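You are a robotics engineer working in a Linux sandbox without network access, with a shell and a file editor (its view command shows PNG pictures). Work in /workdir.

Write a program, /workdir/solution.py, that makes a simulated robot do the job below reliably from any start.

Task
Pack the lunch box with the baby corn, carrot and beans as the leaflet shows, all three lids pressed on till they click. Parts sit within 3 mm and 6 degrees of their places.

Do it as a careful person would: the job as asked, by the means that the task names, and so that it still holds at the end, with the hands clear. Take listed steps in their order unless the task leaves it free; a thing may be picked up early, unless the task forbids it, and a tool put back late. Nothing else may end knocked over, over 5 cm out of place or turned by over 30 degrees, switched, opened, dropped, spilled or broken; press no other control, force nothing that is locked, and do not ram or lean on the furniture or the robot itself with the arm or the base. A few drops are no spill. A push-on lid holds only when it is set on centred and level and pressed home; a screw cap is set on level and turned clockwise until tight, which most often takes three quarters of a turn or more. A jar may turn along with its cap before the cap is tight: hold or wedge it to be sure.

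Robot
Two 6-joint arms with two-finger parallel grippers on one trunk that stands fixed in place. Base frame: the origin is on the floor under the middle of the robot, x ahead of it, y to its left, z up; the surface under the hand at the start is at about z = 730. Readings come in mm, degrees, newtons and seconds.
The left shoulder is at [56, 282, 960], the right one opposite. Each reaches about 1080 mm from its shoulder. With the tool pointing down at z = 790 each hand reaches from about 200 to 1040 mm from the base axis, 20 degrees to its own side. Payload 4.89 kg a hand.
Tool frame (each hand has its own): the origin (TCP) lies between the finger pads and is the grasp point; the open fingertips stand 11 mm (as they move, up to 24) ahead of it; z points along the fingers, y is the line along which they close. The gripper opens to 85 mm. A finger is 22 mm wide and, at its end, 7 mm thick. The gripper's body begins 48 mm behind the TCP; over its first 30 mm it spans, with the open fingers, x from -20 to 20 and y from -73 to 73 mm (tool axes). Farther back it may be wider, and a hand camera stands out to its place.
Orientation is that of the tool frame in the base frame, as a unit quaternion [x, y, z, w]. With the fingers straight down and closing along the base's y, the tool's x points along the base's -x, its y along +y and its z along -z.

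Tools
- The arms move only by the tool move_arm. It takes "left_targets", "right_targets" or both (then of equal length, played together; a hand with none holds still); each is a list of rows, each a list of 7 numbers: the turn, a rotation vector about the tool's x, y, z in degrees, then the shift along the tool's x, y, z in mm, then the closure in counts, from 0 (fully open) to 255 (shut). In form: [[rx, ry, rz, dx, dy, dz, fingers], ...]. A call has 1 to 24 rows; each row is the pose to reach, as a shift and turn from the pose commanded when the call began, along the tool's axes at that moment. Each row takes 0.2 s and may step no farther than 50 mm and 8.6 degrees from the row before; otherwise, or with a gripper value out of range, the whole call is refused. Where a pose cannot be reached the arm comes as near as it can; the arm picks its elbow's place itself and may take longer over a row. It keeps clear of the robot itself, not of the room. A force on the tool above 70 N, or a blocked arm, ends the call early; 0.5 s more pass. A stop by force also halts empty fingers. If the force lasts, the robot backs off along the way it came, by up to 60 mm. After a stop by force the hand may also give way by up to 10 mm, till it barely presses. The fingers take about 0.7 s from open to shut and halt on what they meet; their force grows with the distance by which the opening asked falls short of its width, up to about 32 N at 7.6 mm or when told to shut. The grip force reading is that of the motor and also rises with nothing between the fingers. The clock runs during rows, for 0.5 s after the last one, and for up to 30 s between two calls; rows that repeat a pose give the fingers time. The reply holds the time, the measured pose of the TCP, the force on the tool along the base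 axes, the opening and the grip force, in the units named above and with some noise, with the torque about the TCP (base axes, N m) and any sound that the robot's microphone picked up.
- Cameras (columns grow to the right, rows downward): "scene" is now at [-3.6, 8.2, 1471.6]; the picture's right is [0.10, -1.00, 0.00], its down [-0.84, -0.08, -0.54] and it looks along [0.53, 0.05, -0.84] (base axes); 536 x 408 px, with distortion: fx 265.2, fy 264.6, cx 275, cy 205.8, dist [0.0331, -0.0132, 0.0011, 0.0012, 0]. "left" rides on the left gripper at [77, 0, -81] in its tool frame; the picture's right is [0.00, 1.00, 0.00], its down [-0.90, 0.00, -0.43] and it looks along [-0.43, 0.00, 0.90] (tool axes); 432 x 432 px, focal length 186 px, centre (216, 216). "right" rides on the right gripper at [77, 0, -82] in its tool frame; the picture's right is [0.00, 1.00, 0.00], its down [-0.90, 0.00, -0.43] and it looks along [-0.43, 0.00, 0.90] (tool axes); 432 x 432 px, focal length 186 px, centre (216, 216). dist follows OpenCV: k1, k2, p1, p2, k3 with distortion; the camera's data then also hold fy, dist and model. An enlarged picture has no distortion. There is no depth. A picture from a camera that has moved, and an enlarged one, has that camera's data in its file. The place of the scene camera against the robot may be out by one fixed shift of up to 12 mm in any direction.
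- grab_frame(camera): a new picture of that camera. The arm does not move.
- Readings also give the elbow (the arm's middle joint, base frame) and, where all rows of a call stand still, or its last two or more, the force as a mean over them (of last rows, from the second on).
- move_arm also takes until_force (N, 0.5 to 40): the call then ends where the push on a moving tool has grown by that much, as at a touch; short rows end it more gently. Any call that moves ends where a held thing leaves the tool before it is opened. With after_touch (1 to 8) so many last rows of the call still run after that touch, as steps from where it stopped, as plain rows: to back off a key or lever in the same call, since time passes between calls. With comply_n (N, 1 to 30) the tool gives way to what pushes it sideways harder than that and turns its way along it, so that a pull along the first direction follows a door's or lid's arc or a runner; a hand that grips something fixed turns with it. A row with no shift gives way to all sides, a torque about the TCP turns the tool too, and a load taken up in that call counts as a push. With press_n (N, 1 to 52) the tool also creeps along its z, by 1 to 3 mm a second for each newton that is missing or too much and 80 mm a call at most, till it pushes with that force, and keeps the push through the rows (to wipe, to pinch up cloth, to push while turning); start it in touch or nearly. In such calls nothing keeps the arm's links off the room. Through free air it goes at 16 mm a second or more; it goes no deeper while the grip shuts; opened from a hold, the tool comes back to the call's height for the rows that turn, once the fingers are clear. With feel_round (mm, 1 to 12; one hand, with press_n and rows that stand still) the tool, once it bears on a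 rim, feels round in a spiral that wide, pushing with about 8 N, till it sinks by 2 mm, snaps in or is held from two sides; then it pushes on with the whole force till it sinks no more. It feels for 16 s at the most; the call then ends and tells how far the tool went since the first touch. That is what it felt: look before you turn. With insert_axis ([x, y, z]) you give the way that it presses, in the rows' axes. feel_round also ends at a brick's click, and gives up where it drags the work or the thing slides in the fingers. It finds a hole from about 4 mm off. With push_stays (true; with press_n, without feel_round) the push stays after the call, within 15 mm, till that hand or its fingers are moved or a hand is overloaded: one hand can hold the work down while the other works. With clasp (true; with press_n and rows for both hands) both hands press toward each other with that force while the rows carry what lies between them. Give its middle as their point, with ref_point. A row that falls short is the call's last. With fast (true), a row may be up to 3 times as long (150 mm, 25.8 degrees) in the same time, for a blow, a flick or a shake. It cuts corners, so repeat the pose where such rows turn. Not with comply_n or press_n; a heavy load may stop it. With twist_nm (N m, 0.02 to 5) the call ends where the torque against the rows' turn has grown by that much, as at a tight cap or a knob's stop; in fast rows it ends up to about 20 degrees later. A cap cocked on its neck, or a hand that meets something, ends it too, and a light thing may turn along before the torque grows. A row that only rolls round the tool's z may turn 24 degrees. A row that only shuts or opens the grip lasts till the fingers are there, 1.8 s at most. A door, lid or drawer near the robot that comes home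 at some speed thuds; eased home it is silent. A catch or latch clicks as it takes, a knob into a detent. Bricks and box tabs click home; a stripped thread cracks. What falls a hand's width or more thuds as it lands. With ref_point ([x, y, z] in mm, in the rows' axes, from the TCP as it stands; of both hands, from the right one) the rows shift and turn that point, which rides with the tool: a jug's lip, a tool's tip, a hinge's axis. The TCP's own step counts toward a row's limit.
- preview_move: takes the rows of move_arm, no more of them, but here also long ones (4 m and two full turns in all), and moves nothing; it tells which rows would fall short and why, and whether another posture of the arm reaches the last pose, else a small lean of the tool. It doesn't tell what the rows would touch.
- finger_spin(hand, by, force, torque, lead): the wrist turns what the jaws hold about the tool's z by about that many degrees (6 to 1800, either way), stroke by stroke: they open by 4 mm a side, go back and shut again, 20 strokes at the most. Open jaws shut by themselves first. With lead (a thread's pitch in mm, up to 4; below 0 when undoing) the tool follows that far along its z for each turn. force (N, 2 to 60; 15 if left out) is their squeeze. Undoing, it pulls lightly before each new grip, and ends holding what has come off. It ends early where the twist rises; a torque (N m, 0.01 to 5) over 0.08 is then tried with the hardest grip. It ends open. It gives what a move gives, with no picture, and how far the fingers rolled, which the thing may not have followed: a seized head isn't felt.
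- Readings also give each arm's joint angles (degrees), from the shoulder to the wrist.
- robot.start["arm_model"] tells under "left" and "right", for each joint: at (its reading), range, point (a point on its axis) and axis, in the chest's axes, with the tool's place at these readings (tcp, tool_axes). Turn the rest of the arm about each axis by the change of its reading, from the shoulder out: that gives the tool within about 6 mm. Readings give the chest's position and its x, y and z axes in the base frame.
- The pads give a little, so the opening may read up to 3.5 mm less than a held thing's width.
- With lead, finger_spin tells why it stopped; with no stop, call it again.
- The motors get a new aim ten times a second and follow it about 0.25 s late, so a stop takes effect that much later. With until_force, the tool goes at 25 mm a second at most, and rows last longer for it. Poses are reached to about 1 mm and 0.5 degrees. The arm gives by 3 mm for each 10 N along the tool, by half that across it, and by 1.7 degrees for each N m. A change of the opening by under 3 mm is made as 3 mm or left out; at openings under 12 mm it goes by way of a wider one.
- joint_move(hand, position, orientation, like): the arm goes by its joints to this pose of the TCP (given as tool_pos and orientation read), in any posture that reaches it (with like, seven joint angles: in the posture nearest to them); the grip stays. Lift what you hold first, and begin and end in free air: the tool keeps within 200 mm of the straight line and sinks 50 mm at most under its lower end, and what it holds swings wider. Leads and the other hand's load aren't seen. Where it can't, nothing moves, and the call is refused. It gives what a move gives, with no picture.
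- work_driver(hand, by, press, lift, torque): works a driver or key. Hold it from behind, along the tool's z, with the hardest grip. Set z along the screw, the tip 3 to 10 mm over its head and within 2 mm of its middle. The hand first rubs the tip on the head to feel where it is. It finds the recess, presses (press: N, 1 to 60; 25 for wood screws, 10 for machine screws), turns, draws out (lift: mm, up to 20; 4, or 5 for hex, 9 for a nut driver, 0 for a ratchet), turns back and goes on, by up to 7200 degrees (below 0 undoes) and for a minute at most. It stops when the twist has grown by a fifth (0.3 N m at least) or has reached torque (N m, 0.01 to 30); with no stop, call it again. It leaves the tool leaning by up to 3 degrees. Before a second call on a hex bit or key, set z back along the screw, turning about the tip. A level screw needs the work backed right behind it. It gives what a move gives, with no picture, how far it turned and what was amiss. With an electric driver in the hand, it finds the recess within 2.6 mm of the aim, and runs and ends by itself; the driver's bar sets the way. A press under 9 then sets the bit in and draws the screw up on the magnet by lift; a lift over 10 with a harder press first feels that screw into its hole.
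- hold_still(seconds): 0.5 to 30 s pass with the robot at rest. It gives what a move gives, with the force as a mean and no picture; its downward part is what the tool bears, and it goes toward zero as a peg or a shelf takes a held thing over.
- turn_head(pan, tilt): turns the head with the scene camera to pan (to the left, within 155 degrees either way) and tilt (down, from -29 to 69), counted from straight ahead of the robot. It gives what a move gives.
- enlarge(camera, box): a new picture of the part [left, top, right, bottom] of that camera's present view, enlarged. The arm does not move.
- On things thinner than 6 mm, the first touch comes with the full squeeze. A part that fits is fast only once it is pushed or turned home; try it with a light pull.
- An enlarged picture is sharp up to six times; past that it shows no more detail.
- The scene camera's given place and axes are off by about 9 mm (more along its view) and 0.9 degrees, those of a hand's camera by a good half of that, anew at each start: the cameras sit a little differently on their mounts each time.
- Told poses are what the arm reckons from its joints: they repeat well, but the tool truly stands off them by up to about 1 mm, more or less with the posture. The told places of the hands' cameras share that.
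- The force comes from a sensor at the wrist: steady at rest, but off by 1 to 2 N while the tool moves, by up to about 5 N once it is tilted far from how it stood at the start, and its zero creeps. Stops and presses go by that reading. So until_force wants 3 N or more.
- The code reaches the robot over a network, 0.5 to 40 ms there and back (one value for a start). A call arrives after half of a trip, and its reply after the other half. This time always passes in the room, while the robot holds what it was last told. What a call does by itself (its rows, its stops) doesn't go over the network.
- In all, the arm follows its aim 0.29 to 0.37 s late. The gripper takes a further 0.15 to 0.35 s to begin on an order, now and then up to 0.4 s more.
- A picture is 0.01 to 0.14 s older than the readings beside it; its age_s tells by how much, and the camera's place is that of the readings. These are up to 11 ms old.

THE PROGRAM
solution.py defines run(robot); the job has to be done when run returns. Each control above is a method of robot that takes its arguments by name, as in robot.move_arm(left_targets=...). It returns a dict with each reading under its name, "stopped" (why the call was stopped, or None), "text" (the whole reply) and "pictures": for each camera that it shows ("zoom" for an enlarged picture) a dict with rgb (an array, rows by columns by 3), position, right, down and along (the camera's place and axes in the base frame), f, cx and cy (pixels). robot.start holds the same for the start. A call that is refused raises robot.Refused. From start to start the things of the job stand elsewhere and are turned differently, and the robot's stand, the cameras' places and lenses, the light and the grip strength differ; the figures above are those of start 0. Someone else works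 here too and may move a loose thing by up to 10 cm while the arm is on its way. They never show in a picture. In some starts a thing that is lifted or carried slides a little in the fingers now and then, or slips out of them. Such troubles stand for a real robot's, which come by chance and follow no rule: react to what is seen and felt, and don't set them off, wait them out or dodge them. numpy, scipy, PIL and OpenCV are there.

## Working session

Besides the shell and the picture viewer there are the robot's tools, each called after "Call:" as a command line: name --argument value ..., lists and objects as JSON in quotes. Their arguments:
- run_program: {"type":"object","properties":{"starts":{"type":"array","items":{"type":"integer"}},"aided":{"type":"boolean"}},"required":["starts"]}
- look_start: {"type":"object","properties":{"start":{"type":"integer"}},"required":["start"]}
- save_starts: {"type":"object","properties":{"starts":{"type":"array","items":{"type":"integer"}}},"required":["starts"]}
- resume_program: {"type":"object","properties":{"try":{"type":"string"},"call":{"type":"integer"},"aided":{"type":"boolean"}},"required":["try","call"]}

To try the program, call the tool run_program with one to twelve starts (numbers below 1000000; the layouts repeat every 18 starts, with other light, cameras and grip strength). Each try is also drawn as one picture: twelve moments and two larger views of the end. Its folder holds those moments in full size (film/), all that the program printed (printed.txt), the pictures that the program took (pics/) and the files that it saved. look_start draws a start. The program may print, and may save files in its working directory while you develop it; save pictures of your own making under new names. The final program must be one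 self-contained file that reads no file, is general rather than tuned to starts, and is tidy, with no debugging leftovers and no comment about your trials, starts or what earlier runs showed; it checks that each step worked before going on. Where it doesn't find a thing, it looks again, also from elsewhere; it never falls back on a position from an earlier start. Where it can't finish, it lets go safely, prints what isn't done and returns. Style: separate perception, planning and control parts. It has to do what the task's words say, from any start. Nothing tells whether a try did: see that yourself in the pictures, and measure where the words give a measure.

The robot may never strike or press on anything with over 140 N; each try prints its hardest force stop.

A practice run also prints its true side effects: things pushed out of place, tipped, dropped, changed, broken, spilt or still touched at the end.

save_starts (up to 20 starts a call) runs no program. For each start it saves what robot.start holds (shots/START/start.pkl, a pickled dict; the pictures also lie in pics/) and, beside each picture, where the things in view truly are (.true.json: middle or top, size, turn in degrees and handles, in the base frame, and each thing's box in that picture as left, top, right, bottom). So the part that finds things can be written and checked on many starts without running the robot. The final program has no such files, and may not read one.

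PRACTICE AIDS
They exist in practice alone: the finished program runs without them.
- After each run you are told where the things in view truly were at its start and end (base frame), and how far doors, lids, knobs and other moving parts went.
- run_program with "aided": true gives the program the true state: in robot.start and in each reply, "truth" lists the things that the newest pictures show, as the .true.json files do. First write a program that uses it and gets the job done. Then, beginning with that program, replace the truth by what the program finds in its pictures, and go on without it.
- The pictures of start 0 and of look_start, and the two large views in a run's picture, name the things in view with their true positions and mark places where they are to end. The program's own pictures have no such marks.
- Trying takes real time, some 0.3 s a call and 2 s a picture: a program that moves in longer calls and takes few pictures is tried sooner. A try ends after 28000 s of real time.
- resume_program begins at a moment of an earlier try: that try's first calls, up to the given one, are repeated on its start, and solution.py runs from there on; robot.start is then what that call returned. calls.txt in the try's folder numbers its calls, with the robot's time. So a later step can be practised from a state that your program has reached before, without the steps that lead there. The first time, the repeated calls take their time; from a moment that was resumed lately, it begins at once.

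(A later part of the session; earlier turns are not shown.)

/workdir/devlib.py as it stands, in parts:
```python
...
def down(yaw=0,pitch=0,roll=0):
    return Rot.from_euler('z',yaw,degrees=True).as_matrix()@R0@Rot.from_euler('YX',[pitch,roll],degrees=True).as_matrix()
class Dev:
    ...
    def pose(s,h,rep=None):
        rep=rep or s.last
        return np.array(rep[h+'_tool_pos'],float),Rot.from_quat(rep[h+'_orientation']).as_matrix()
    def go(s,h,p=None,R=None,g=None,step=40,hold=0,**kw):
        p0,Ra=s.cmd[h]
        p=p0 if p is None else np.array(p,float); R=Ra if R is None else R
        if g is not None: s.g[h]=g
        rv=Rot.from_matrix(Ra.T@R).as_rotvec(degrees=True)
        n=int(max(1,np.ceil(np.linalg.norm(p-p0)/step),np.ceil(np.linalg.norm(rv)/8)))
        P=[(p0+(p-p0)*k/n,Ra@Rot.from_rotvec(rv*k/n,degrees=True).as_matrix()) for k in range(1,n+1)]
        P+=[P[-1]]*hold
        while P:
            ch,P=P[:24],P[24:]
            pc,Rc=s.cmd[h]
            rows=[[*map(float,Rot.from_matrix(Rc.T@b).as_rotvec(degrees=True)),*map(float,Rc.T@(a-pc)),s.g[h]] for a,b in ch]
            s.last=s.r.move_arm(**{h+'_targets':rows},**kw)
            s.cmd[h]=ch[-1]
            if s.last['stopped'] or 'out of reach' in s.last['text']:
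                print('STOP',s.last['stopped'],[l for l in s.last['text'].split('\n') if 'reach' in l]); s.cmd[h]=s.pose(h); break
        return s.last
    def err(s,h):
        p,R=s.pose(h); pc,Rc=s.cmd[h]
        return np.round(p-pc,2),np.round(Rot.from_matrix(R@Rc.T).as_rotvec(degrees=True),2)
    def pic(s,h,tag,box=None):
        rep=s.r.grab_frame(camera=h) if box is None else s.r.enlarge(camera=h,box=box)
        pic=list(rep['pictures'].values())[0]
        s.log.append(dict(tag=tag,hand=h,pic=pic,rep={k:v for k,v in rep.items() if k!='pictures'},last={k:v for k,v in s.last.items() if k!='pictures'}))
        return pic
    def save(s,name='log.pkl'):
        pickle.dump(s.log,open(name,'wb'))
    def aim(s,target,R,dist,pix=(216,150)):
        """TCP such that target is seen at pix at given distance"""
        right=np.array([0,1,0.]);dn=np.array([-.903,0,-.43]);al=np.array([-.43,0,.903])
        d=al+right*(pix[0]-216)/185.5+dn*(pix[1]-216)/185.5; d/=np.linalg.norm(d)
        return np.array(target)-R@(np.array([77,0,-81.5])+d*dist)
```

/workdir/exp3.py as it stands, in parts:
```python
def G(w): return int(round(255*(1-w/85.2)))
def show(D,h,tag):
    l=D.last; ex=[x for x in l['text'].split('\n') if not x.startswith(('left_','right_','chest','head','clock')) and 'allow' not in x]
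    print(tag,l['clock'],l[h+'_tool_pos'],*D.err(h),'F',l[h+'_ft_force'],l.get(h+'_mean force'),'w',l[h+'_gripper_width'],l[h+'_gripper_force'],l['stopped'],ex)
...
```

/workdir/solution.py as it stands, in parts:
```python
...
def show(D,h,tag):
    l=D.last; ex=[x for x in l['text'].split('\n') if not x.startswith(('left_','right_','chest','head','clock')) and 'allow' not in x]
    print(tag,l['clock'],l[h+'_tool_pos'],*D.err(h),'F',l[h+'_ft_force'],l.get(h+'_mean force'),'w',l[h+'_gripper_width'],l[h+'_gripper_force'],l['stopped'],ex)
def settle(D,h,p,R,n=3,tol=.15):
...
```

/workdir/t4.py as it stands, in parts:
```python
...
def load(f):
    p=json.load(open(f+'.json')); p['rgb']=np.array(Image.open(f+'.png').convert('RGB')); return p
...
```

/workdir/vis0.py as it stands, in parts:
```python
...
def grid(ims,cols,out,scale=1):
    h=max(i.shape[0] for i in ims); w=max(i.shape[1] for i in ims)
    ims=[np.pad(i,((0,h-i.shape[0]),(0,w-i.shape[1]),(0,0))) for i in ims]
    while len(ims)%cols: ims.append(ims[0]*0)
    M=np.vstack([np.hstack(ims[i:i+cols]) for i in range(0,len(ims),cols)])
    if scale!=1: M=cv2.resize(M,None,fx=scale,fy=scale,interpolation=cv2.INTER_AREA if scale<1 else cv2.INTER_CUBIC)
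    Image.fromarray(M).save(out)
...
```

View /workdir/tmp/b.png

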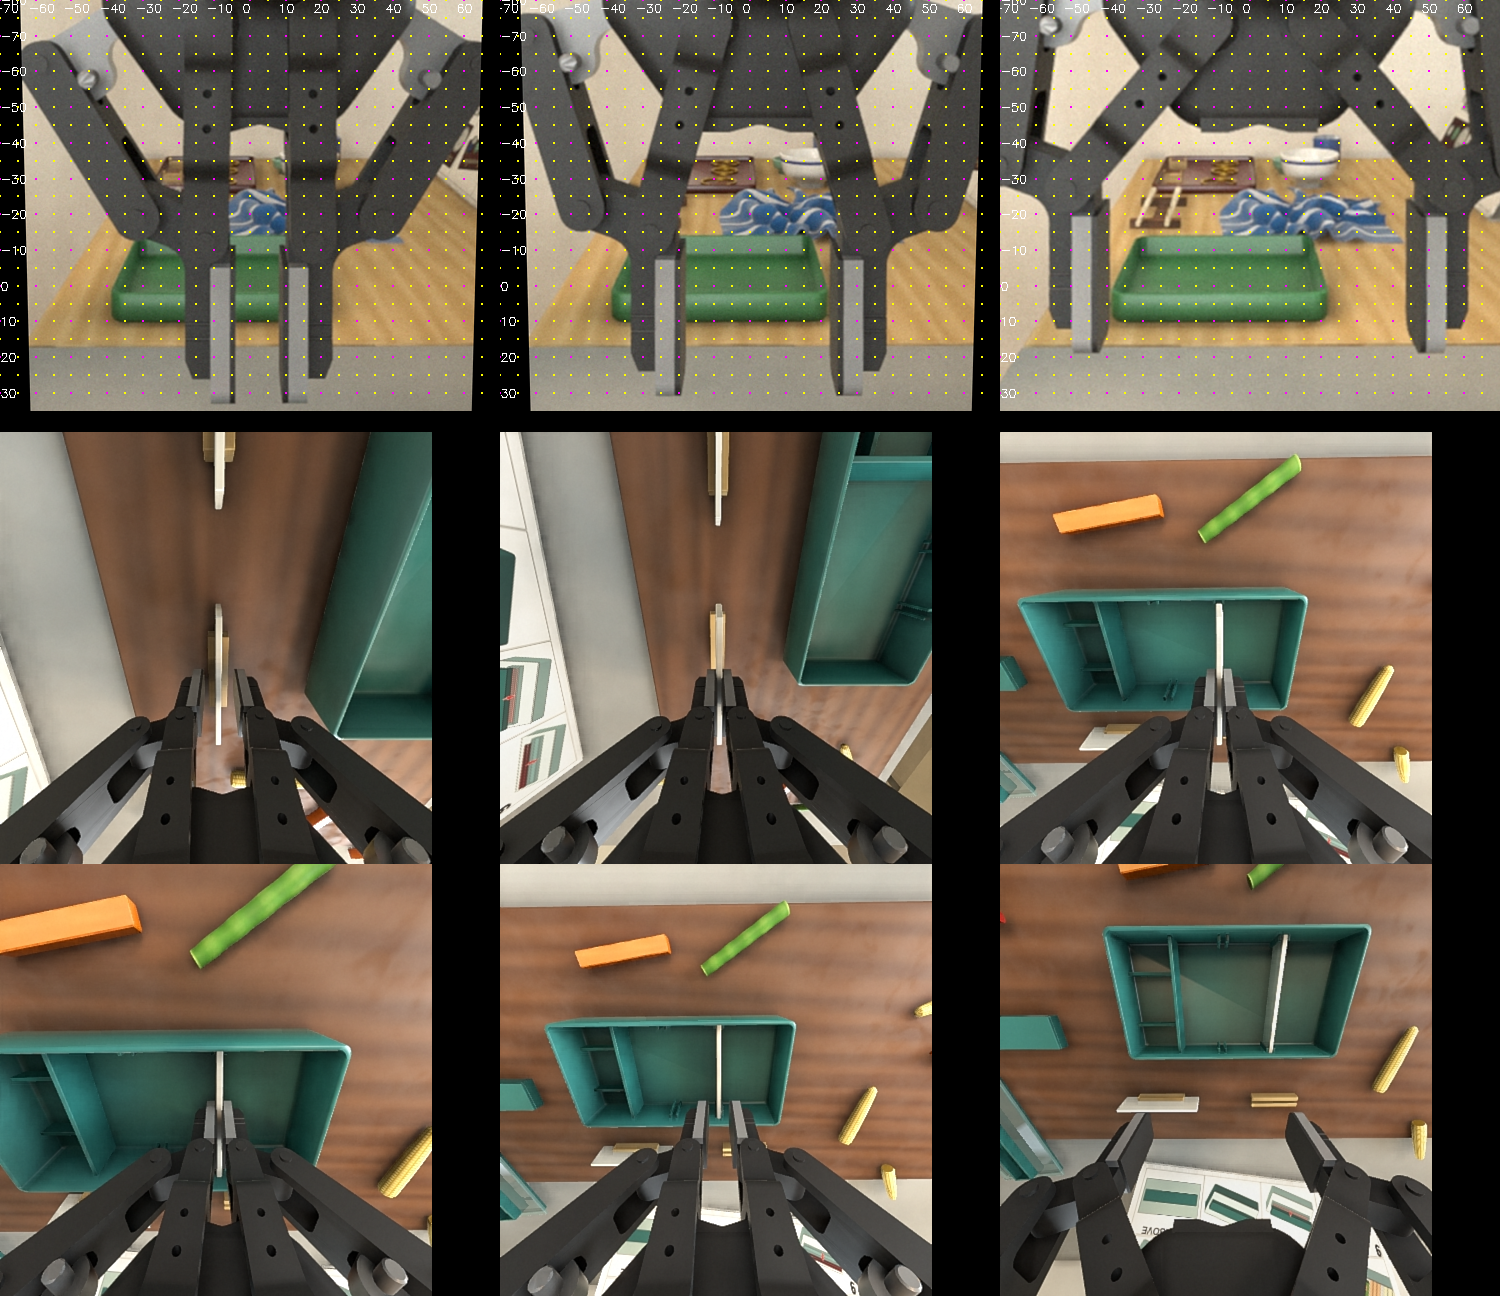

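```bash
cd /workdir
python3 - <<'EOF'
s=open('exp3.py').read()
open('devlib.py','a').write(s[:s.index('def run')])
EOF
cat > exp4.py <<'EOF'
def run(robot):
    D=Dev(robot); h='right'; T0=robot.start['truth']
    def truth(h,name,near):
        D.pic(h,'t'); t=min([t for t in D.log[-1]['rep']['truth'] if t['name']==name],key=lambda t:np.linalg.norm(np.array(t['centre'][:2])-near)); return t['centre'],t['yaw'],t['tilt']
    rng=np.random.default_rng(0); rec=[]
    D.go('left',[450,450,1050])
    D.go(h,[500,-50,900],down(0))
    for i in range(80):
        s=[1,3,10,40][i//20]
        D.go(h,np.array([500,-50,900])+rng.uniform(-s,s,3)/2,down(*(rng.uniform(-1,1,3)*(i%20>=12)))); rec.append((D.cmd[h],D.pose(h)))
    pickle.dump(rec,open('rec.pkl','wb'))
    for y0,y1 in((55,20),(-95,-30)):
        D.go(h,[597,y0,830],down(90),g=G(20)); D.go(h,[597,y0,786]); D.go(h,g=255); D.go(h,[597,y0,840]); D.go(h,[473.2,y1,838],down(0))
        D.go(h,[473.2,y1,785],step=3,until_force=5); show(D,h,'ins'); D.go(h,g=G(12)); D.go(h,[473.2,y1,850])
    D.go(h,[450,-350,1000]); h='left'
    places={'baby corn cob':([88.2,53.4,70.9],7,3),'carrot baton':([28.4,.4,14.4],6,0),'trimmed bean':([-20.6,-45.1,-32.8],5,2.5)}
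    for name,(ys,r,below) in places.items():
        for k,t in enumerate([t for t in T0 if t['name']==name]):
            c=np.array(t['centre']); yaw=t['yaw']; tilt=t['tilt'] if 5<t['tilt']<30 else 0
            if 'corn' not in name: yaw=(yaw+90)%180-90
            elif yaw>160: yaw-=360
            pitch=tilt*np.sign(np.sin(np.radians(yaw)))
            R=down(yaw,pitch); p=c-R[:,2]*(24-below)
            D.go(h,[*p[:2],850],down(yaw/2),g=G(2*r+10));D.go(h,p-R[:,2]*40,R); D.go(h,p,R,step=10); show(D,h,'at'); D.go(h,g=G(2*r-4)); show(D,h,'grip')
            D.go(h,[*p[:2],850]); D.go(h,None,down(yaw/2)); y=ys[k]-20
            D.go(h,[473.2,y,850],down(0)); held=truth(h,name,[473,y])
            z=(788 if ys[k]>80 else 778) if k<2 else 746+2*r+1.5
            D.go(h,[473.2,y,z+24],step=10); low=truth(h,name,[473,y]); D.go(h,g=G(2*r+3)); show(D,h,'open'); D.go(h,[473.2,y,850])
            print('RESULT',name,'aim',y,'held',held,'low',low,'end',truth(h,name,[473,y]))
    D.go(h,[540,-20,880],g=0,hold=2); D.pic(h,'after',[96,20,336,260]); print([(t['centre'],t['yaw'],t['tilt']) for t in D.log[-1]['rep']['truth']])
    for z,y in((805,85),(795,88),(785,86),(777,84),(770,82)):
        D.go(h,[473,130,860],g=255); D.go(h,[473,130,z]); D.go(h,[473,y,z],step=4); show(D,h,'push'); D.go(h,[473,130,z]); D.go(h,[473,130,860]); print('PUSH',truth(h,'divider',[473,20]))
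    D.save()
EOF
cat devlib.py exp4.py > solution.py
```

```text
(no output)
```

Call:
run_program --starts '[0]' --aided true

```text
start 0: the program ran to its end; ended at 293 s after 248 calls; force stops 0; side effects: none; picture: runs/009_start0/film.png
truly, at the start (base frame, mm): divider middle [597.0, 55.0, 757.0], turned 0.0 degrees; divider middle [597.0, -95.0, 757.0], turned 0.0 degrees; baby corn cob middle [404.0, 251.0, 749.0], turned -67.0 degrees; carrot baton middle [475.0, 290.0, 748.0], turned 63.0 degrees; trimmed bean middle [585.0, 401.0, 735.0], turned 0.0 degrees; baby corn cob middle [542.0, 195.0, 749.0], turned 171.0 degrees; carrot baton middle [361.0, 390.0, 745.0], turned 76.0 degrees; trimmed bean middle [360.0, 41.0, 747.0], turned -57.0 degrees; baby corn cob middle [672.0, 286.0, 749.0], turned 27.0 degrees; carrot baton middle [367.0, -61.0, 748.0], turned -82.0 degrees; trimmed bean middle [455.0, 382.0, 747.0], turned -128.0 degrees; sauce pot middle [319.0, -265.0, 748.0], turned -138.0 degrees; short chopstick middle [365.0, -295.0, 754.0], turned -90.0 degrees; short chopstick middle [405.0, -295.0, 754.0], turned -90.0 degrees; sauce pot lid middle [449.0, -344.0, 748.0], turned 179.0 degrees; lunch box lid middle [646.0, -342.0, 752.0], turned 7.0 degrees
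truly, at the end (base frame, mm): divider middle [473.0, 5.0, 761.0], turned -90.0 degrees; divider middle [474.0, -45.0, 761.0], turned -90.0 degrees; baby corn cob middle [472.0, 53.0, 753.0], turned 2.0 degrees; carrot baton middle [472.0, -7.0, 752.0], turned 0.0 degrees; trimmed bean middle [471.0, -55.0, 751.0], turned 0.0 degrees; baby corn cob middle [542.0, 195.0, 749.0], turned 171.0 degrees; carrot baton middle [472.0, -35.0, 752.0], turned -1.0 degrees; trimmed bean middle [472.0, -80.0, 751.0], turned 0.0 degrees; baby corn cob middle [473.0, 25.0, 753.0], turned 5.0 degrees; carrot baton middle [472.0, -21.0, 752.0], turned 0.0 degrees; trimmed bean middle [471.0, -67.0, 751.0], turned -180.0 degrees; sauce pot middle [319.0, -265.0, 748.0], turned -138.0 degrees; short chopstick middle [365.0, -295.0, 754.0], turned -90.0 degrees; short chopstick middle [405.0, -295.0, 754.0], turned -90.0 degrees; sauce pot lid middle [449.0, -344.0, 748.0], turned 179.0 degrees; lunch box lid middle [646.0, -342.0, 752.0], turned 7.0 degrees
.3] [0.22, 0.49, 0.36] w 13.2 0.1 None []
RESULT trimmed bean aim -40.6 held ([471.0, -41.0, 826.0], 0.0, 180) low ([471.0, -41.0, 778.0], 0.0, 180) end ([471.0, -41.0, 751.0], 0.0, 180)
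at 226.9 [358.7, 41.3, 767.6] [-1.3  0.3 -0.9] [ 0.11  0.2  -0.23] F [0.2, 0.9, 0.6] None w 20.4 0.1 None []
grip 228.2 [358.8, 41.3, 767.6] [-1.2  0.3 -0.9] [ 0.11  0.2  -0.23] F [0.0, 0.8, 0.9] [0.12, 0.56, 0.68] w 9.6 16.3 None []
open 235.3 [471.3, -65.0, 801.6] [-1.9  0.1 -0.4] [ 0.11 -0.23 -0.11] F [0.4, 0.6, 0.4] [0.28, 0.31, 0.35] w 12.8 0.1 None []
RESULT trimmed bean aim -65.1 held ([472.0, -66.0, 829.0], 0.0, 1) low ([472.0, -66.0, 781.0], 0.0, 1) end ([472.0, -66.0, 751.0], 0.0, 0)
at 242.8 [460.2, 388.6, 767.7] [0.46 0.53 0.63] [ 0.17 -0.17 -0.17] F [-0.2, 0.2, 1.3] None w 19.6 0.0 None []
grip 244.0 [460.2, 388.6, 767.7] [0.46 0.53 0.63] [ 0.17 -0.17 -0.17] F [-0.1, -0.3, 0.5] [-0.13, -0.06, 0.54] w 10.3 18.2 None []
open 253.6 [471.1, -52.4, 781.1] [-2.1  0.4 -0.4] [-0.11  0.11 -0.23] F [0.2, 1.7, 0.0] [0.04, 1.47, 0.25] w 13.2 0.1 None []
RESULT trimmed bean aim -52.8 held ([470.0, -54.0, 827.0], -180.0, 13) low ([470.0, -54.0, 759.0], -180.0, 14) end ([471.0, -53.0, 751.0], -179.0, 0)
[([473.0, 19.0, 761.0], -90.0, 0), ([474.0, -31.0, 761.0], -90.0, 0), ([472.0, 67.0, 753.0], 2.0, 1), ([472.0, 7.0, 752.0], 0.0, 0), ([471.0, -42.0, 751.0], 0.0, 180), ([542.0, 195.0, 749.0], 171.0, 1), ([472.0, -21.0, 752.0], -1.0, 0), ([472.0, -66.0, 751.0], 0.0, 0), ([473.0, 39.0, 753.0], 5.0, 90), ([472.0, -7.0, 752.0], 0.0, 0), ([471.0, -53.0, 751.0], -179.0, 0), ([319.0, -265.0, 748.0], -138.0, 24), ([365.0, -295.0, 754.0], -90.0, 0), ([405.0, -295.0, 754.0], -90.0, 0), ([449.0, -344.0, 748.0], 179.0, 0), ([646.0, -342.0, 752.0], 7.0, 0)]
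push 262.1 [471.9, 85.5, 805.2] [-1.1  0.5  0.2] [ 0.34 -0.34 -0.34] F [0.3, 3.2, 1.2] None w 0.0 25.7 None []
PUSH ([473.0, 16.0, 761.0], -90.0, 0)
push 269.1 [471.9, 88.9, 795.4] [-1.1  0.9  0.4] [ 0.11 -0.11 -0.34] F [0.0, 3.6, 1.0] None w 0.0 25.7 None []
PUSH ([473.0, 13.0, 761.0], -90.0, 0)
push 276.0 [472.1, 87.2, 784.8] [-0.9  1.2 -0.2] [ 0.   -0.   -0.34] F [0.2, 3.0, 0.8] None w 0.0 25.6 None []
PUSH ([473.0, 11.0, 761.0], -90.0, 0)
push 283.3 [471.7, 85.4, 777.3] [-1.3  1.4  0.3] [ 0.   -0.11 -0.34] F [-0.6, 4.0, 1.7] None w 0.0 25.5 None []
PUSH ([473.0, 8.0, 761.0], -90.0, 0)
push 290.8 [471.8, 83.6, 770.6] [-1.2  1.6  0.6] [-0.11 -0.   -0.34] F [-0.7, 6.2, 4.8] None w 0.0 25.6 None []
PUSH ([473.0, 5.0, 761.0], -90.0, 0)
```

```bash
cd /workdir; grep -E "^(RESULT|grip)" runs/009_start0/printed.txt | sed -E 's/\.0//g; s/^grip.* w /   w /' | cut -c1-200; python3 -c "
from vis0 import *
R=pickle.load(open('runs/009_start0/rec.pkl','rb'))
np.set_printoptions(suppress=True,precision=2,linewidth=200)
R0=np.diag([-1.,1,-1]); a=lambda M:Rot.from_matrix(M@R0).as_rotvec(degrees=True)
for i,(c,m) in enumerate(R):
    if i%20<7 or 32<=i<40: print(i,c[0]-[500,-50,900],m[0]-[500,-50,900],m[0]-c[0],*((a(c[1]),a(m[1])) if i%20>=12 else ()))
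L=pickle.load(open('runs/009_start0/log.pkl','rb'))
grid([L[i]['pic']['rgb'] for i in (0,1,27)],3,'tmp/b.png',1)
"
```

```text
   w 14.4 11.2 None []
RESULT baby corn cob aim 68.2 held ([473, 68, 828], 0, 1) low ([473, 68, 790], 0, 1) end ([472, 67, 753], 2, 1)
   w 10.3 0.1 None []
RESULT baby corn cob aim 33.4 held ([472, 67, 753], 2, 1) low ([472, 67, 753], 2, 1) end ([472, 67, 753], 2, 1)
   w 14.4 12.7 None []
RESULT baby corn cob aim 50.900000000000006 held ([473, 51, 828], 1, 2) low ([473, 51, 763], 1, 2) end ([473, 39, 753], 5, 90)
   w 12 13 None []
RESULT carrot baton aim 8.399999999999999 held ([472, 7, 826], 0, 1) low ([472, 8, 778], 0, 0) end ([472, 8, 752], 0, 0)
   w 12 13.3 None []
RESULT carrot baton aim -19.6 held ([471, -21, 827], 0, 0) low ([471, -20, 778], 0, 0) end ([471, -20, 752], -1, 0)
   w 12 13.2 None []
RESULT carrot baton aim -5.6 held ([472, -6, 827], 0, 0) low ([472, -6, 760], 0, 0) end ([472, -6, 752], 0, 0)
   w 9.6 17.2 None []
RESULT trimmed bean aim -40.6 held ([471, -41, 826], 0, 180) low ([471, -41, 778], 0, 180) end ([471, -41, 751], 0, 180)
   w 9.6 16.3 None []
RESULT trimmed bean aim -65.1 held ([472, -66, 829], 0, 1) low ([472, -66, 781], 0, 1) end ([472, -66, 751], 0, 0)
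   w 10.3 18.2 None []
RESULT trimmed bean aim -52.8 held ([470, -54, 827], -180, 13) low ([470, -54, 759], -180, 14) end ([471, -53, 751], -179, 0)
0 [ 0.14 -0.23 -0.46] [-0.5  0.1 -0.2] [-0.64  0.33  0.26]
1 [0.11 0.23 0.04] [-0.6  0.1 -0.1] [-0.71 -0.13 -0.14]
2 [ 0.36 -0.47  0.23] [0.2 0.2 0. ] [-0.16  0.67 -0.23]
3 [-0.2  -0.08 -0.47] [-0.6  0.1  0.1] [-0.4   0.18  0.57]
4 [ 0.12 -0.12  0.5 ] [-0.6  0.   0.1] [-0.72  0.12 -0.4 ]
5 [ 0.19 -0.11 -0.36] [-0.6  0.   0.1] [-0.79  0.11  0.46]
6 [-0.01  0.39  0.43] [-0.6  0.   0.1] [-0.59 -0.39 -0.33]
20 [-0.47 -0.21  1.4 ] [-0.9 -0.6  1.7] [-0.43 -0.39  0.3 ]
21 [ 1.16 -0.82 -1.13] [ 1.4 -1.5 -1.2] [ 0.24 -0.68 -0.07]
22 [ 0.93  0.18 -0.63] [ 0.8 -0.3 -0.2] [-0.13 -0.48  0.43]
23 [ 1.38 -0.39  0.16] [ 0.9 -0.3 -0.1] [-0.48  0.09 -0.26]
24 [-0.28  1.23 -1.37] [-0.9  1.4 -0.5] [-0.62  0.17  0.87]
25 [-1.47 -0.4  -1.26] [-1.6 -0.2 -1. ] [-0.13  0.2   0.26]
26 [ 1.33 -1.12  1.09] [ 0.8 -1.   1.7] [-0.53  0.12  0.61]
32 [ 0.07 -1.23  1.45] [-0.1 -1.3  1.8] [-0.17 -0.07  0.35] [-0.54 -0.99  0.14] [-0.57 -1.03  0.11]
33 [ 1.43  0.27 -0.54] [0.9 0.  0. ] [-0.53 -0.27  0.54] [ 0.61  0.34 -0.63] [ 0.69  0.11 -0.46]
34 [0.23 0.31 1.39] [0.1 0.2 2. ] [-0.13 -0.11  0.61] [-0.49  0.   -0.86] [-0.34  0.   -0.92]
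35 [-0.97 -0.34 -1.31] [-0.7  0.1 -1.2] [0.27 0.44 0.11] [ 0.21 -0.82  0.45] [ 0.23 -0.8   0.57]
36 [ 1.12 -0.08  1.24] [ 0.5 -0.2  1.8] [-0.62 -0.12  0.56] [0.74 0.83 0.53] [0.57 0.8  0.46]
37 [-1.28 -1.29  1.11] [-1.8 -1.1  1.6] [-0.52  0.19  0.49] [ 0.67 -0.01  0.27] [0.69 0.   0.11]
38 [ 0.52 -0.55  0.63] [ 0.5 -0.8  0.8] [-0.02 -0.25  0.17] [-0.58  0.02 -0.08] [-0.34 -0.11  0.11]
39 [-1.22  0.24 -0.91] [-1.8  0.2 -0.6] [-0.58 -0.04  0.31] [-0.98 -0.03  0.62] [-0.92 -0.23  0.57]
40 [-3.17  4.63  3.01] [-3.8  4.7  3.2] [-0.63  0.07  0.19]
41 [ 1.55  4.14 -4.35] [ 0.9  4.1 -4. ] [-0.65 -0.04  0.35]
42 [ 4.94  2.81 -0.14] [4.3 2.2 0.1] [-0.64 -0.61  0.24]
43 [2.08 2.89 2.99] [2.2 3.2 3. ] [0.12 0.31 0.01]
44 [-1.38 -0.83  0.41] [-1.5 -1.4  0.8] [-0.12 -0.57  0.39]
45 [ 2.44  3.52 -3.61] [ 2.3  3.1 -3.2] [-0.14 -0.42  0.41]
46 [ 3.44 -0.76  4.8 ] [ 2.5 -1.2  5. ] [-0.94 -0.44  0.2 ]
60 [12.87  3.4  -0.94] [12.5  3.4 -0.5] [-0.37  0.    0.44]
61 [  3.2  -12.36  19.02] [  2.9 -12.4  19.6] [-0.3  -0.04  0.58]
62 [-10.71   9.95   5.75] [-10.7   9.1   5.9] [ 0.01 -0.85  0.15]
63 [  0.79  -2.93 -18.38] [  0.5  -3.4 -18. ] [-0.29 -0.47  0.38]
64 [14.08 12.89 -4.35] [13.4 13.1 -3.6] [-0.68  0.21  0.75]
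65 [13.48 10.3   7.65] [12.4  9.9  7.5] [-1.08 -0.4  -0.15]
66 [  9.93 -16.53  -2.97] [  9.8 -16.6  -2.6] [-0.13 -0.07  0.37]
```

View /workdir/tmp/b.png

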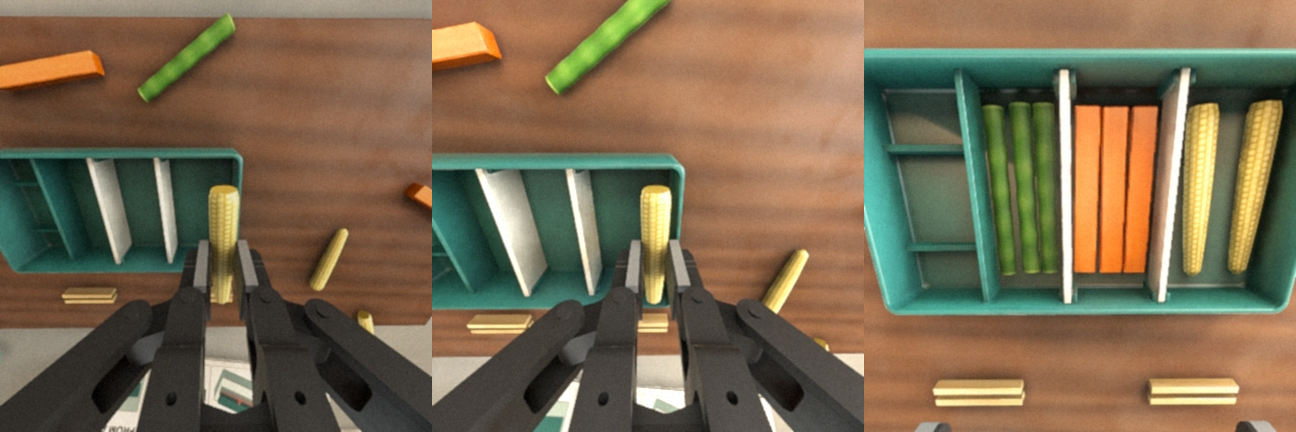

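```bash
cd /workdir; grep STOP runs/009_start0/printed.txt | cut -c1-220 | tail -n +3 | head -3
cat > exp5.py <<'EOF'
def run(robot):
    D=Dev(robot); h='right'
    def truth(name,near=(473,-20)):
        D.pic(h,'t'); T=[t for t in D.log[-1]['rep']['truth'] if t['name']==name]
        if not T: return None
        t=min(T,key=lambda t:np.linalg.norm(np.array(t['centre'][:2])-near)); print('   T',name,t['centre'],t['yaw'],t['tilt'])
    def probe(tag,p,z0,z1,offs,name):
        for o in offs:
            D.go(h,[p[0]+o[0],p[1]+o[1],z0]); D.go(h,[p[0]+o[0],p[1]+o[1],z1],step=1.5,until_force=4); D.go(h,hold=1); show(D,h,f'{tag}{o}'); truth(name)
            if o is not offs[-1]: D.go(h,[*D.cmd[h][0][:2],z0])
    def press(tag,Fs):
        for F in Fs:
            D.go(h,hold=5,press_n=F); show(D,h,f'{tag} press{F}'); D.cmd[h]=(D.pose(h)[0],D.cmd[h][1])
    D.go('left',[450,450,1050])
    D.go(h,[597,55,830],down(90),g=G(20)); D.go(h,[597,55,786]); D.go(h,g=255); D.go(h,[597,55,840]); D.go(h,[473.2,20,838],down(0))
    probe('div',[473.2,20],835,785,[(3,0),(2,0),(0,3),(0,2),(0,1.3),(1.3,0),(0,0)],'divider'); D.go(h,g=G(12)); D.go(h,[473.2,20,850])
    R=down(90)@Rot.from_euler('x',0,degrees=True).as_matrix(); R=Rot.from_euler('y',-24,degrees=True).as_matrix()@down(90)
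    c=np.array([319,-265,748]); p=c-R[:,2]*22
    D.go(h,[400,-265,850],down(90),g=G(55)); D.go(h,p-R[:,2]*40,R); D.go(h,p,step=10); show(D,h,'pot'); D.go(h,g=G(34)); show(D,h,'grip'); D.go(h,p+[0,0,40]); D.go(h,[400,-200,850],down(90)); D.go(h,[473.2,-98,840]); truth('sauce pot')
    probe('pot',[473.2,-98],826,775,[(0,0)],'sauce pot'); D.go(h,g=G(46)); D.go(h,[473.2,-98,850],g=G(46)); truth('sauce pot')
    D.go(h,[449.4,-344.4,850],g=G(55)); D.go(h,[449.4,-344.4,770]); D.go(h,g=255); show(D,h,'grip'); D.go(h,[449.4,-344.4,840]); D.go(h,[473.2,-98,840]); truth('sauce pot lid')
    probe('plid',[473.2,-98],818,788,[(3,0),(2,0),(1,0),(0,0)],'sauce pot lid'); press('plid',(8,15,25,35,48)); truth('sauce pot lid'); D.go(h,g=G(46)); D.go(h,[473.2,-98,850]); truth('sauce pot lid')
    D.go(h,[646,-342,850],down(6.7),g=G(45)); D.go(h,[646,-342.5,776]); D.go(h,g=255); show(D,h,'grip'); D.go(h,[646,-342,850]); D.go(h,[473.2,-20,850],down(90)); truth('lunch box lid')
    probe('lid',[473.2,-20],826,810,[(3,0),(2,0),(1,0),(0,0)],'lunch box lid'); press('lid',(8,15,25,35,48)); truth('lunch box lid'); D.go(h,g=G(40)); D.go(h,[473.2,-20,880]); truth('lunch box lid')
    for x,dx in((405,4.7),(365,-4.7)):
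        D.go(h,[x,-295,860],g=G(20)); D.go(h,[x,-295,775.5]); D.go(h,g=255); show(D,h,'grip'); D.go(h,[x,-295,850]); D.go(h,[473.2+dx,-20,850]); truth('short chopstick')
        D.go(h,[473.2+dx,-20,827]); show(D,h,'chop'); truth('short chopstick',(473+dx,-20)); D.go(h,g=G(12.5)); D.go(h,[473.2+dx,-20,870]); truth('short chopstick',(473+dx,-20))
    D.go(h,[506.2,-294.8,860],g=G(50)); D.go(h,[506.2,-294.8,768]); D.go(h,g=255); show(D,h,'grip'); D.go(h,[506.2,-294.8,850]); D.go(h,[473.2,-20,850]); D.pic(h,'c')
    probe('cover',[473.2,-20],833,810,[(3,0),(2,0),(1,0),(0,0)],'lunch box lid'); press('cover',(8,15,25,35,48)); D.go(h,g=G(46)); D.go(h,[473.2,-20,880]); D.go(h,[540,-20,900],down(0),g=0); D.pic(h,'end')
    D.save()
EOF
python3 - <<'EOF'
s=open('devlib.py').read()
s=s.replace("print('STOP',s.last['stopped'],[l for l in s.last['text'].split('\\n') if 'reach' in l]); s.cmd[h]=s.pose(h); break",
"""if 'row\\'s line' in (s.last['stopped'] or ''): s.cmd[h]=(np.r_[ch[-1][0][:2],s.pose(h)[0][2]],ch[-1][1]); s.last['stopped']='touch'; break
                print('STOP',s.last['stopped'],[l for l in s.last['text'].split('\\n') if 'reach' in l]); s.cmd[h]=s.pose(h); break""")
s=s.replace("'head','clock'))","'head','clock','stopped'))").replace("*D.err(h),'F',l[h+'_ft_force'],l.get(h+'_mean force')","'F',l[h+'_ft_force']")
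open('devlib.py','w').write(s)
EOF
cat devlib.py exp5.py > solution.py
```

```text
STOP None ['left hand out of reach, approached as far as the arm can: row 12 (row 12: joint 6 at its end (1 is at the shoulder); short by 1.0 mm and 3.0 degrees)']
STOP None ['left hand out of reach, approached as far as the arm can: row 2 (row 2: joint 6 at its end (1 is at the shoulder); short by 7.0 mm and 1.0 degrees)']
```

Call:
run_program --starts '[0]' --aided true

```text
start 0: the program ran to its end; ended at 234 s after 183 calls; force stops 2, the hardest at 123 N; side effects: none; picture: runs/010_start0/film.png
truly, at the start (base frame, mm): divider middle [597.0, 55.0, 757.0], turned 0.0 degrees; divider middle [597.0, -95.0, 757.0], turned 0.0 degrees; baby corn cob middle [404.0, 251.0, 749.0], turned -67.0 degrees; carrot baton middle [475.0, 290.0, 748.0], turned 63.0 degrees; trimmed bean middle [585.0, 401.0, 735.0], turned 0.0 degrees; baby corn cob middle [542.0, 195.0, 749.0], turned 171.0 degrees; carrot baton middle [361.0, 390.0, 745.0], turned 76.0 degrees; trimmed bean middle [360.0, 41.0, 747.0], turned -57.0 degrees; baby corn cob middle [672.0, 286.0, 749.0], turned 27.0 degrees; carrot baton middle [367.0, -61.0, 748.0], turned -82.0 degrees; trimmed bean middle [455.0, 382.0, 747.0], turned -128.0 degrees; sauce pot middle [319.0, -265.0, 748.0], turned -138.0 degrees; short chopstick middle [365.0, -295.0, 754.0], turned -90.0 degrees; short chopstick middle [405.0, -295.0, 754.0], turned -90.0 degrees; sauce pot lid middle [449.0, -344.0, 748.0], turned 179.0 degrees; lunch box lid middle [646.0, -342.0, 752.0], turned 7.0 degrees
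truly, at the end (base frame, mm): divider middle [474.0, 24.0, 761.0], turned -90.0 degrees; divider middle [597.0, -95.0, 757.0], turned 0.0 degrees; baby corn cob middle [404.0, 251.0, 749.0], turned -67.0 degrees; carrot baton middle [475.0, 290.0, 748.0], turned 63.0 degrees; trimmed bean middle [585.0, 401.0, 735.0], turned 0.0 degrees; baby corn cob middle [542.0, 195.0, 749.0], turned 171.0 degrees; carrot baton middle [361.0, 391.0, 745.0], turned 76.0 degrees; trimmed bean middle [360.0, 41.0, 747.0], turned -57.0 degrees; baby corn cob middle [672.0, 286.0, 749.0], turned 27.0 degrees; carrot baton middle [367.0, -61.0, 748.0], turned -82.0 degrees; trimmed bean middle [455.0, 383.0, 746.0], turned -129.0 degrees; sauce pot middle [318.0, -265.0, 748.0], turned -138.0 degrees; sauce pot lid middle [476.0, -95.0, 752.0], turned 179.0 degrees; lunch box lid middle [475.0, -17.0, 792.0], turned 90.0 degrees; chopstick cover middle [475.0, -19.0, 804.0], turned -90.0 degrees; lunch box middle [475.0, -17.0, 764.0], turned -90.0 degrees
5.5 [473.8, -19.3, 813.6] F [-5.9, -6.0, 46.7] w 28.8 31.3 None ['stops so far: 1, the hardest at 85 N']
   T lunch box lid [474.0, -18.0, 791.0] 90.0 0
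   T lunch box lid [474.0, -18.0, 792.0] 90.0 0
STOP stopped in row 3 (right hand): the force on the tool passed its limit at 123 N (the readings are from after the stop); the commanded pose is now the measured one []
grip 173.8 [404.4, -295.7, 766.3] F [0.7, 0.6, 0.9] w 6.0 30.4 None ['stops so far: 2, the hardest at 123 N']
   T short chopstick [478.0, -19.0, 837.0] -90.0 0
chop 178.2 [478.1, -20.4, 826.4] F [-0.4, 0.1, 2.0] w 6.0 30.6 None ['stops so far: 2, the hardest at 123 N']
   T short chopstick [478.0, -20.0, 814.0] -90.0 0
   T short chopstick [477.0, -20.0, 795.0] -90.0 0
grip 186.0 [364.6, -294.9, 775.7] F [0.1, -0.2, 1.4] w 6.5 30.7 None ['stops so far: 2, the hardest at 123 N']
   T short chopstick [477.0, -20.0, 795.0] -90.0 0
chop 190.2 [468.9, -19.9, 827.0] F [-0.3, 0.4, 1.3] w 6.5 30.9 None ['stops so far: 2, the hardest at 123 N']
   T short chopstick [469.0, -20.0, 805.0] -90.0 0
   T short chopstick [468.0, -20.0, 795.0] -90.0 0
grip 197.3 [506.4, -294.7, 767.5] F [-0.3, 0.0, 0.9] w 35.5 31.9 None ['stops so far: 2, the hardest at 123 N']
cover(3, 0) 204.6 [476.5, -19.8, 827.6] F [0.2, 0.1, 1.4] w 35.5 32.0 None ['stops so far: 2, the hardest at 123 N']
   T lunch box lid [474.0, -18.0, 792.0] 90.0 0
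cover(2, 0) 209.3 [475.5, -19.8, 827.8] F [0.2, 0.2, 1.6] w 35.5 31.6 None ['stops so far: 2, the hardest at 123 N']
   T lunch box lid [474.0, -18.0, 792.0] 90.0 0
cover(1, 0) 214.1 [474.6, -19.8, 827.6] F [-0.2, 0.0, 2.0] w 35.5 32.1 None ['stops so far: 2, the hardest at 123 N']
   T lunch box lid [474.0, -18.0, 792.0] 90.0 0
cover(0, 0) 218.8 [473.6, -19.5, 827.4] F [0.6, -0.2, 2.2] w 35.5 32.0 None ['stops so far: 2, the hardest at 123 N']
   T lunch box lid [474.0, -18.0, 792.0] 90.0 0
cover press8 220.7 [474.2, -20.1, 825.2] F [-0.8, -1.3, 5.3] w 35.5 32.1 None ['stops so far: 2, the hardest at 123 N']
cover press15 222.6 [474.3, -19.8, 821.8] F [-0.4, -2.0, 14.8] w 35.5 31.7 None ['stops so far: 2, the hardest at 123 N']
cover press25 224.4 [474.4, -19.5, 821.7] F [-2.4, -3.4, 26.7] w 35.5 32.0 None ['stops so far: 2, the hardest at 123 N']
cover press35 226.3 [474.6, -19.1, 820.8] F [-4.6, -4.9, 35.3] w 35.5 32.1 None ['stops so far: 2, the hardest at 123 N']
cover press48 228.2 [474.9, -18.7, 813.0] F [-7.3, -3.9, 46.8] w 35.5 31.3 None ['stops so far: 2, the hardest at 123 N']
```

```bash
cd /workdir; sed -E 's/\.0\b//g; s/None \[\]//' runs/010_start0/printed.txt | cut -c1-260 | head -62
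```

```text
div(3, 0) 15 [476.5, 20.5, 830] F [-0.5, -0.3, 1.1] w 3.6 27.9 
   T divider [476, 21, 801] -90 0
div(2, 0) 19.6 [475.2, 20.4, 830.4] F [-0.6, -0.1, 0.9] w 3.6 27.9 
   T divider [475, 21, 801] -90 0
div(0, 3) 25.4 [473, 23.4, 819.8] F [0, 0.1, 1.3] w 3.6 27.7 
   T divider [472, 24, 791] -90 0
div(0, 2) 31.5 [473.1, 22.3, 819.4] F [-0.5, 0, 0.9] w 3.6 27.4 
   T divider [473, 22, 791] -90 0
div(0, 1.3) 37.7 [473.4, 21.1, 818.5] F [-0.4, 0.3, 1.1] w 3.6 27.9 
   T divider [473, 21, 790] -90 0
div(1.3, 0) 42.2 [474.5, 20.4, 829.8] F [0.2, 0.3, 0.1] w 3.6 27.9 
   T divider [474, 20, 801] -90 0
div(0, 0) 52.8 [472.7, 20.4, 790.3] F [-1, 0.1, 1.5] w 3.6 27.9 
   T divider [472, 21, 762] -90 0
STOP None ["right hand out of reach, approached as far as the arm can: row 3 (row 3: the arm would meet the robot's body; short by 16 mm and 3 degrees)"]
STOP None ["right hand out of reach, approached as far as the arm can: row 1 (row 1: the arm would meet the robot's body; short by 10 mm and 0 degrees)"]
pot 61 [334.5, -264.9, 821.9] F [-1.4, 1.1, 1.3] w 55.2 0.2 None ["right hand out of reach, approached as far as the arm can: row 1 (row 1: the arm would meet the robot's body; short by 10 mm and 0 degrees)"]
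grip 62.2 [334.5, -264.9, 821.9] F [-1.6, 0.8, 1.4] w 34 0 
STOP None ["right hand out of reach, approached as far as the arm can: row 1 (row 1: the arm would meet the robot's body; short by 28 mm and 0 degrees)"]
   T sauce pot [319, -265, 748] -138 24
pot(0, 0) 75.7 [474.3, -98.1, 780.9] F [-1.2, -0.2, 1.5] w 34 0 
   T sauce pot [319, -265, 748] -138 24
   T sauce pot [319, -265, 748] -138 24
grip 83.2 [448.5, -344.7, 771.9] F [-3.3, -0.1, 6.8] w 40.8 31.4 
   T sauce pot lid [474, -98, 816] 179 0
plid(3, 0) 93 [477.2, -98.3, 787.5] F [0, 0, 0.9] w 40.8 32.1 
   T sauce pot lid [477, -98, 764] 179 0
plid(2, 0) 100.4 [476, -98.4, 787.7] F [-0.2, -0.5, 0.8] w 40.8 31.8 
   T sauce pot lid [476, -98, 764] 179 0
plid(1, 0) 107.8 [475.4, -98.5, 787.7] F [-0.1, 0, 1] w 40.8 31.9 
   T sauce pot lid [475, -98, 764] 179 0
plid(0, 0) 115.3 [474.2, -98.5, 787.8] F [0.2, 0.6, 0.8] w 40.8 31.7 
   T sauce pot lid [474, -98, 764] 179 0
plid press8 117.2 [474.5, -98.6, 780.5] F [-2, -0.9, 7.9] w 40.8 31.6 
plid press15 119 [474.5, -98.5, 780.3] F [-3.7, -1.8, 16.6] w 40.8 31.4 
plid press25 120.9 [474.5, -98.5, 780.2] F [-5.6, -2.9, 24.5] w 40.8 32.2 
plid press35 122.8 [474.6, -98.5, 780.1] F [-5.9, -4.2, 36.6] w 40.8 32.3 
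plid press48 124.6 [474.7, -98.4, 780] F [-7.6, -5.3, 46.8] w 40.8 31.5 
   T sauce pot lid [475, -97, 756] 179 1
   T sauce pot lid [474, -97, 752] 179 0
STOP stopped in row 2 (right hand): the force on the tool passed its limit at 85 N (the readings are from after the stop); the commanded pose is now the measured one []
grip 133.4 [645, -343.5, 774.6] F [-2.2, 0.6, 10.2] w 28.8 31.6 None ['stops so far: 1, the hardest at 85 N']
   T lunch box lid [472, -18, 827] 90 0
lid(3, 0) 141.4 [476.4, -20.2, 818.7] F [0.3, 0.2, 2.1] w 28.8 32.3 None ['stops so far: 1, the hardest at 85 N']
   T lunch box lid [476, -18, 796] 90 0
lid(2, 0) 146.2 [475.2, -20.2, 818.9] F [0.5, 0.4, 0.7] w 28.8 31.7 None ['stops so far: 1, the hardest at 85 N']
   T lunch box lid [475, -19, 796] 90 0
lid(1, 0) 151 [474.8, -20.3, 818.2] F [-0.1, 0.2, 0.8] w 28.8 31.8 None ['stops so far: 1, the hardest at 85 N']
   T lunch box lid [474, -19, 796] 90 0
lid(0, 0) 156.2 [473, -20.2, 817.2] F [0.2, 0.8, -0.4] w 28.8 32 None ['stops so far: 1, the hardest at 85 N']
   T lunch box lid [473, -18, 795] 90 0
lid press8 158.1 [473.6, -19.9, 814.8] F [-1.1, -0.7, 5.9] w 28.8 31.5 None ['stops so far: 1, the hardest at 85 N']
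lid press15 159.9 [473.5, -19.8, 814.7] F [-0.4, -1.7, 12.8] w 28.8 31.3 None ['stops so far: 1, the hardest at 85 N']
lid press25 161.8 [473.8, -19.8, 814.6] F [-2.2, -1, 24.5] w 28.8 32.1 None ['stops so far: 1, the hardest at 85 N']
lid press35 163.7 [473.6, -19.6, 813.6] F [-6.7, -5.4, 35.4] w 28.8 32 None ['heard: snap', 'stops so far: 1, the hardest at 85 N']
lid press48 165.5 [473.8, -19.3, 813.6] F [-5.9, -6, 46.7] w 28.8 31.3 None ['stops so far: 1, the hardest at 85 N']
   T lunch box lid [474, -18, 791] 90 0
   T lunch box lid [474, -18, 792] 90 0
STOP stopped in row 3 (right hand): the force on the tool passed its limit at 123 N (the readings are from after the stop); the commanded pose is now the measured one []
grip 173.8 [404.4, -295.7, 766.3] F [0.7, 0.6, 0.9] w 6 30.4 None ['stops so far: 2, the hardest at 123 N']
   T short chopstick [478, -19, 837] -90 0
chop 178.2 [478.1, -20.4, 826.4] F [-0.4, 0.1, 2] w 6 30.6 None ['stops so far: 2, the hardest at 123 N']
```

```bash
cd /workdir
python3 - <<'EOF'
s=open('devlib.py').read()
s=s.replace("        p0,Ra=s.cmd[h]\n","        if p is not None and kw.pop('sync',True):\n            R=s.cmd[h][1] if R is None else R; s.cmd[h]=s.pose(h)\n        p0,Ra=s.cmd[h]\n")
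open('devlib.py','w').write(s)
EOF
cat > exp6.py <<'EOF'
def run(robot):
    D=Dev(robot); h='right'
    def truth(name,near=(473,-20)):
        D.pic(h,'t'); A=D.log[-1]['rep']['truth']; T=[t for t in A if t['name']==name]
        if not T: return None
        t=min(T,key=lambda t:np.linalg.norm(np.array(t['centre'][:2])-near)); print('   T',name,t['centre'],t['yaw'],t['tilt'],[(t['centre'],t['yaw']) for t in A if t['name']=='lunch box']); return t
    def box():
        D.pic(h,'t'); return np.array([t for t in D.log[-1]['rep']['truth'] if t['name']=='lunch box'][0]['centre'][:2])
    def under():
        p0=D.pose(h)[0]; R=down(90,0,-60); D.go(h,[600,-80,1000],down(0)); D.go(h,[600,-80,1000],down(0,0,-70)); p,R=D.pose(h); c=p+R[:,2]*25
        for Rl in (down(-90,-80),down(-60,-80)):
            D.go('left',D.aim(c,Rl,200),Rl,hold=2); D.pic('left','under',[116,50,316,250]); D.pic('left','under',[180,114,252,186]); D.pic('left','under',[266,114,338,186])
        D.go('left',[450,350,1050],down(-45)); D.go(h,[600,-80,1000],down(0)); D.go(h,p0,down(90))
    def feel(tag,p,z0,z1,name,F):
        D.go(h,[*p,z0]); D.go(h,[*p,z1],step=1.5,until_force=4); show(D,h,tag+' touch'); truth(name)
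        D.go(h,hold=3,press_n=F,feel_round=3); show(D,h,tag+' feel'); truth(name); D.go(h,hold=2); show(D,h,'after')
    def leave(w):
        D.go(h,g=G(w)); show(D,h,'open'); D.go(h,D.cmd[h][0]+[0,0,60],sync=False); show(D,h,'up60')
    def take(p,z,w,R=down(90)):
        D.go(h,[*p,850],R,g=G(w)); D.go(h,[*p,z+15]); D.go(h,[*p,z],step=4,until_force=5); D.go(h,g=255); D.go(h,[*p,850])
    D.go('left',[450,450,1050])
    take([547,55],786,20); D.go(h,[423,20,838],down(0)); b=box()
    feel('div',b+[1.5,41.5],835,785,'divider',8); feel('div',D.pose(h)[0][:2],D.pose(h)[0][2]+1,785,'divider',8); leave(12)
    take([329,-138],774,55); D.go(h,[423,-98,840]); b=box(); D.go(h,[*(b+[0,-78]),826]); D.go(h,[*(b+[0,-78]),775],step=3,until_force=4); show(D,h,'pot'); leave(46); t=truth('sauce pot')
    take([403,-270],770,55); under(); D.go(h,[423,-98,840]); feel('plid',np.array(t['centre'][:2])+[2,0],818,788,'sauce pot lid',45); leave(46); truth('sauce pot lid')
    take([588,-378],776,45,down(67)); under(); D.go(h,[423,-20,850],down(90)); b=box(); feel('lid',b+[2,1.5],826,810,'lunch box lid',45); leave(40); truth('lunch box lid')
    take([456,-295],768,50); under(); D.go(h,[423,-20,850],down(90)); b=box(); feel('cover',b+[1.5,1.5],833,810,'chopstick cover',30); leave(46); print(truth('chopstick cover'))
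    D.go(h,g=255); b=box(); D.go(h,[*b,845]); D.go(h,[*b,820],step=2,until_force=5); show(D,h,'top'); D.go(h,hold=8,press_n=48); show(D,h,'press'); leave(0); truth('chopstick cover')
    D.save()
EOF
cat devlib.py exp6.py > solution.py
```

```text
(no output)
```

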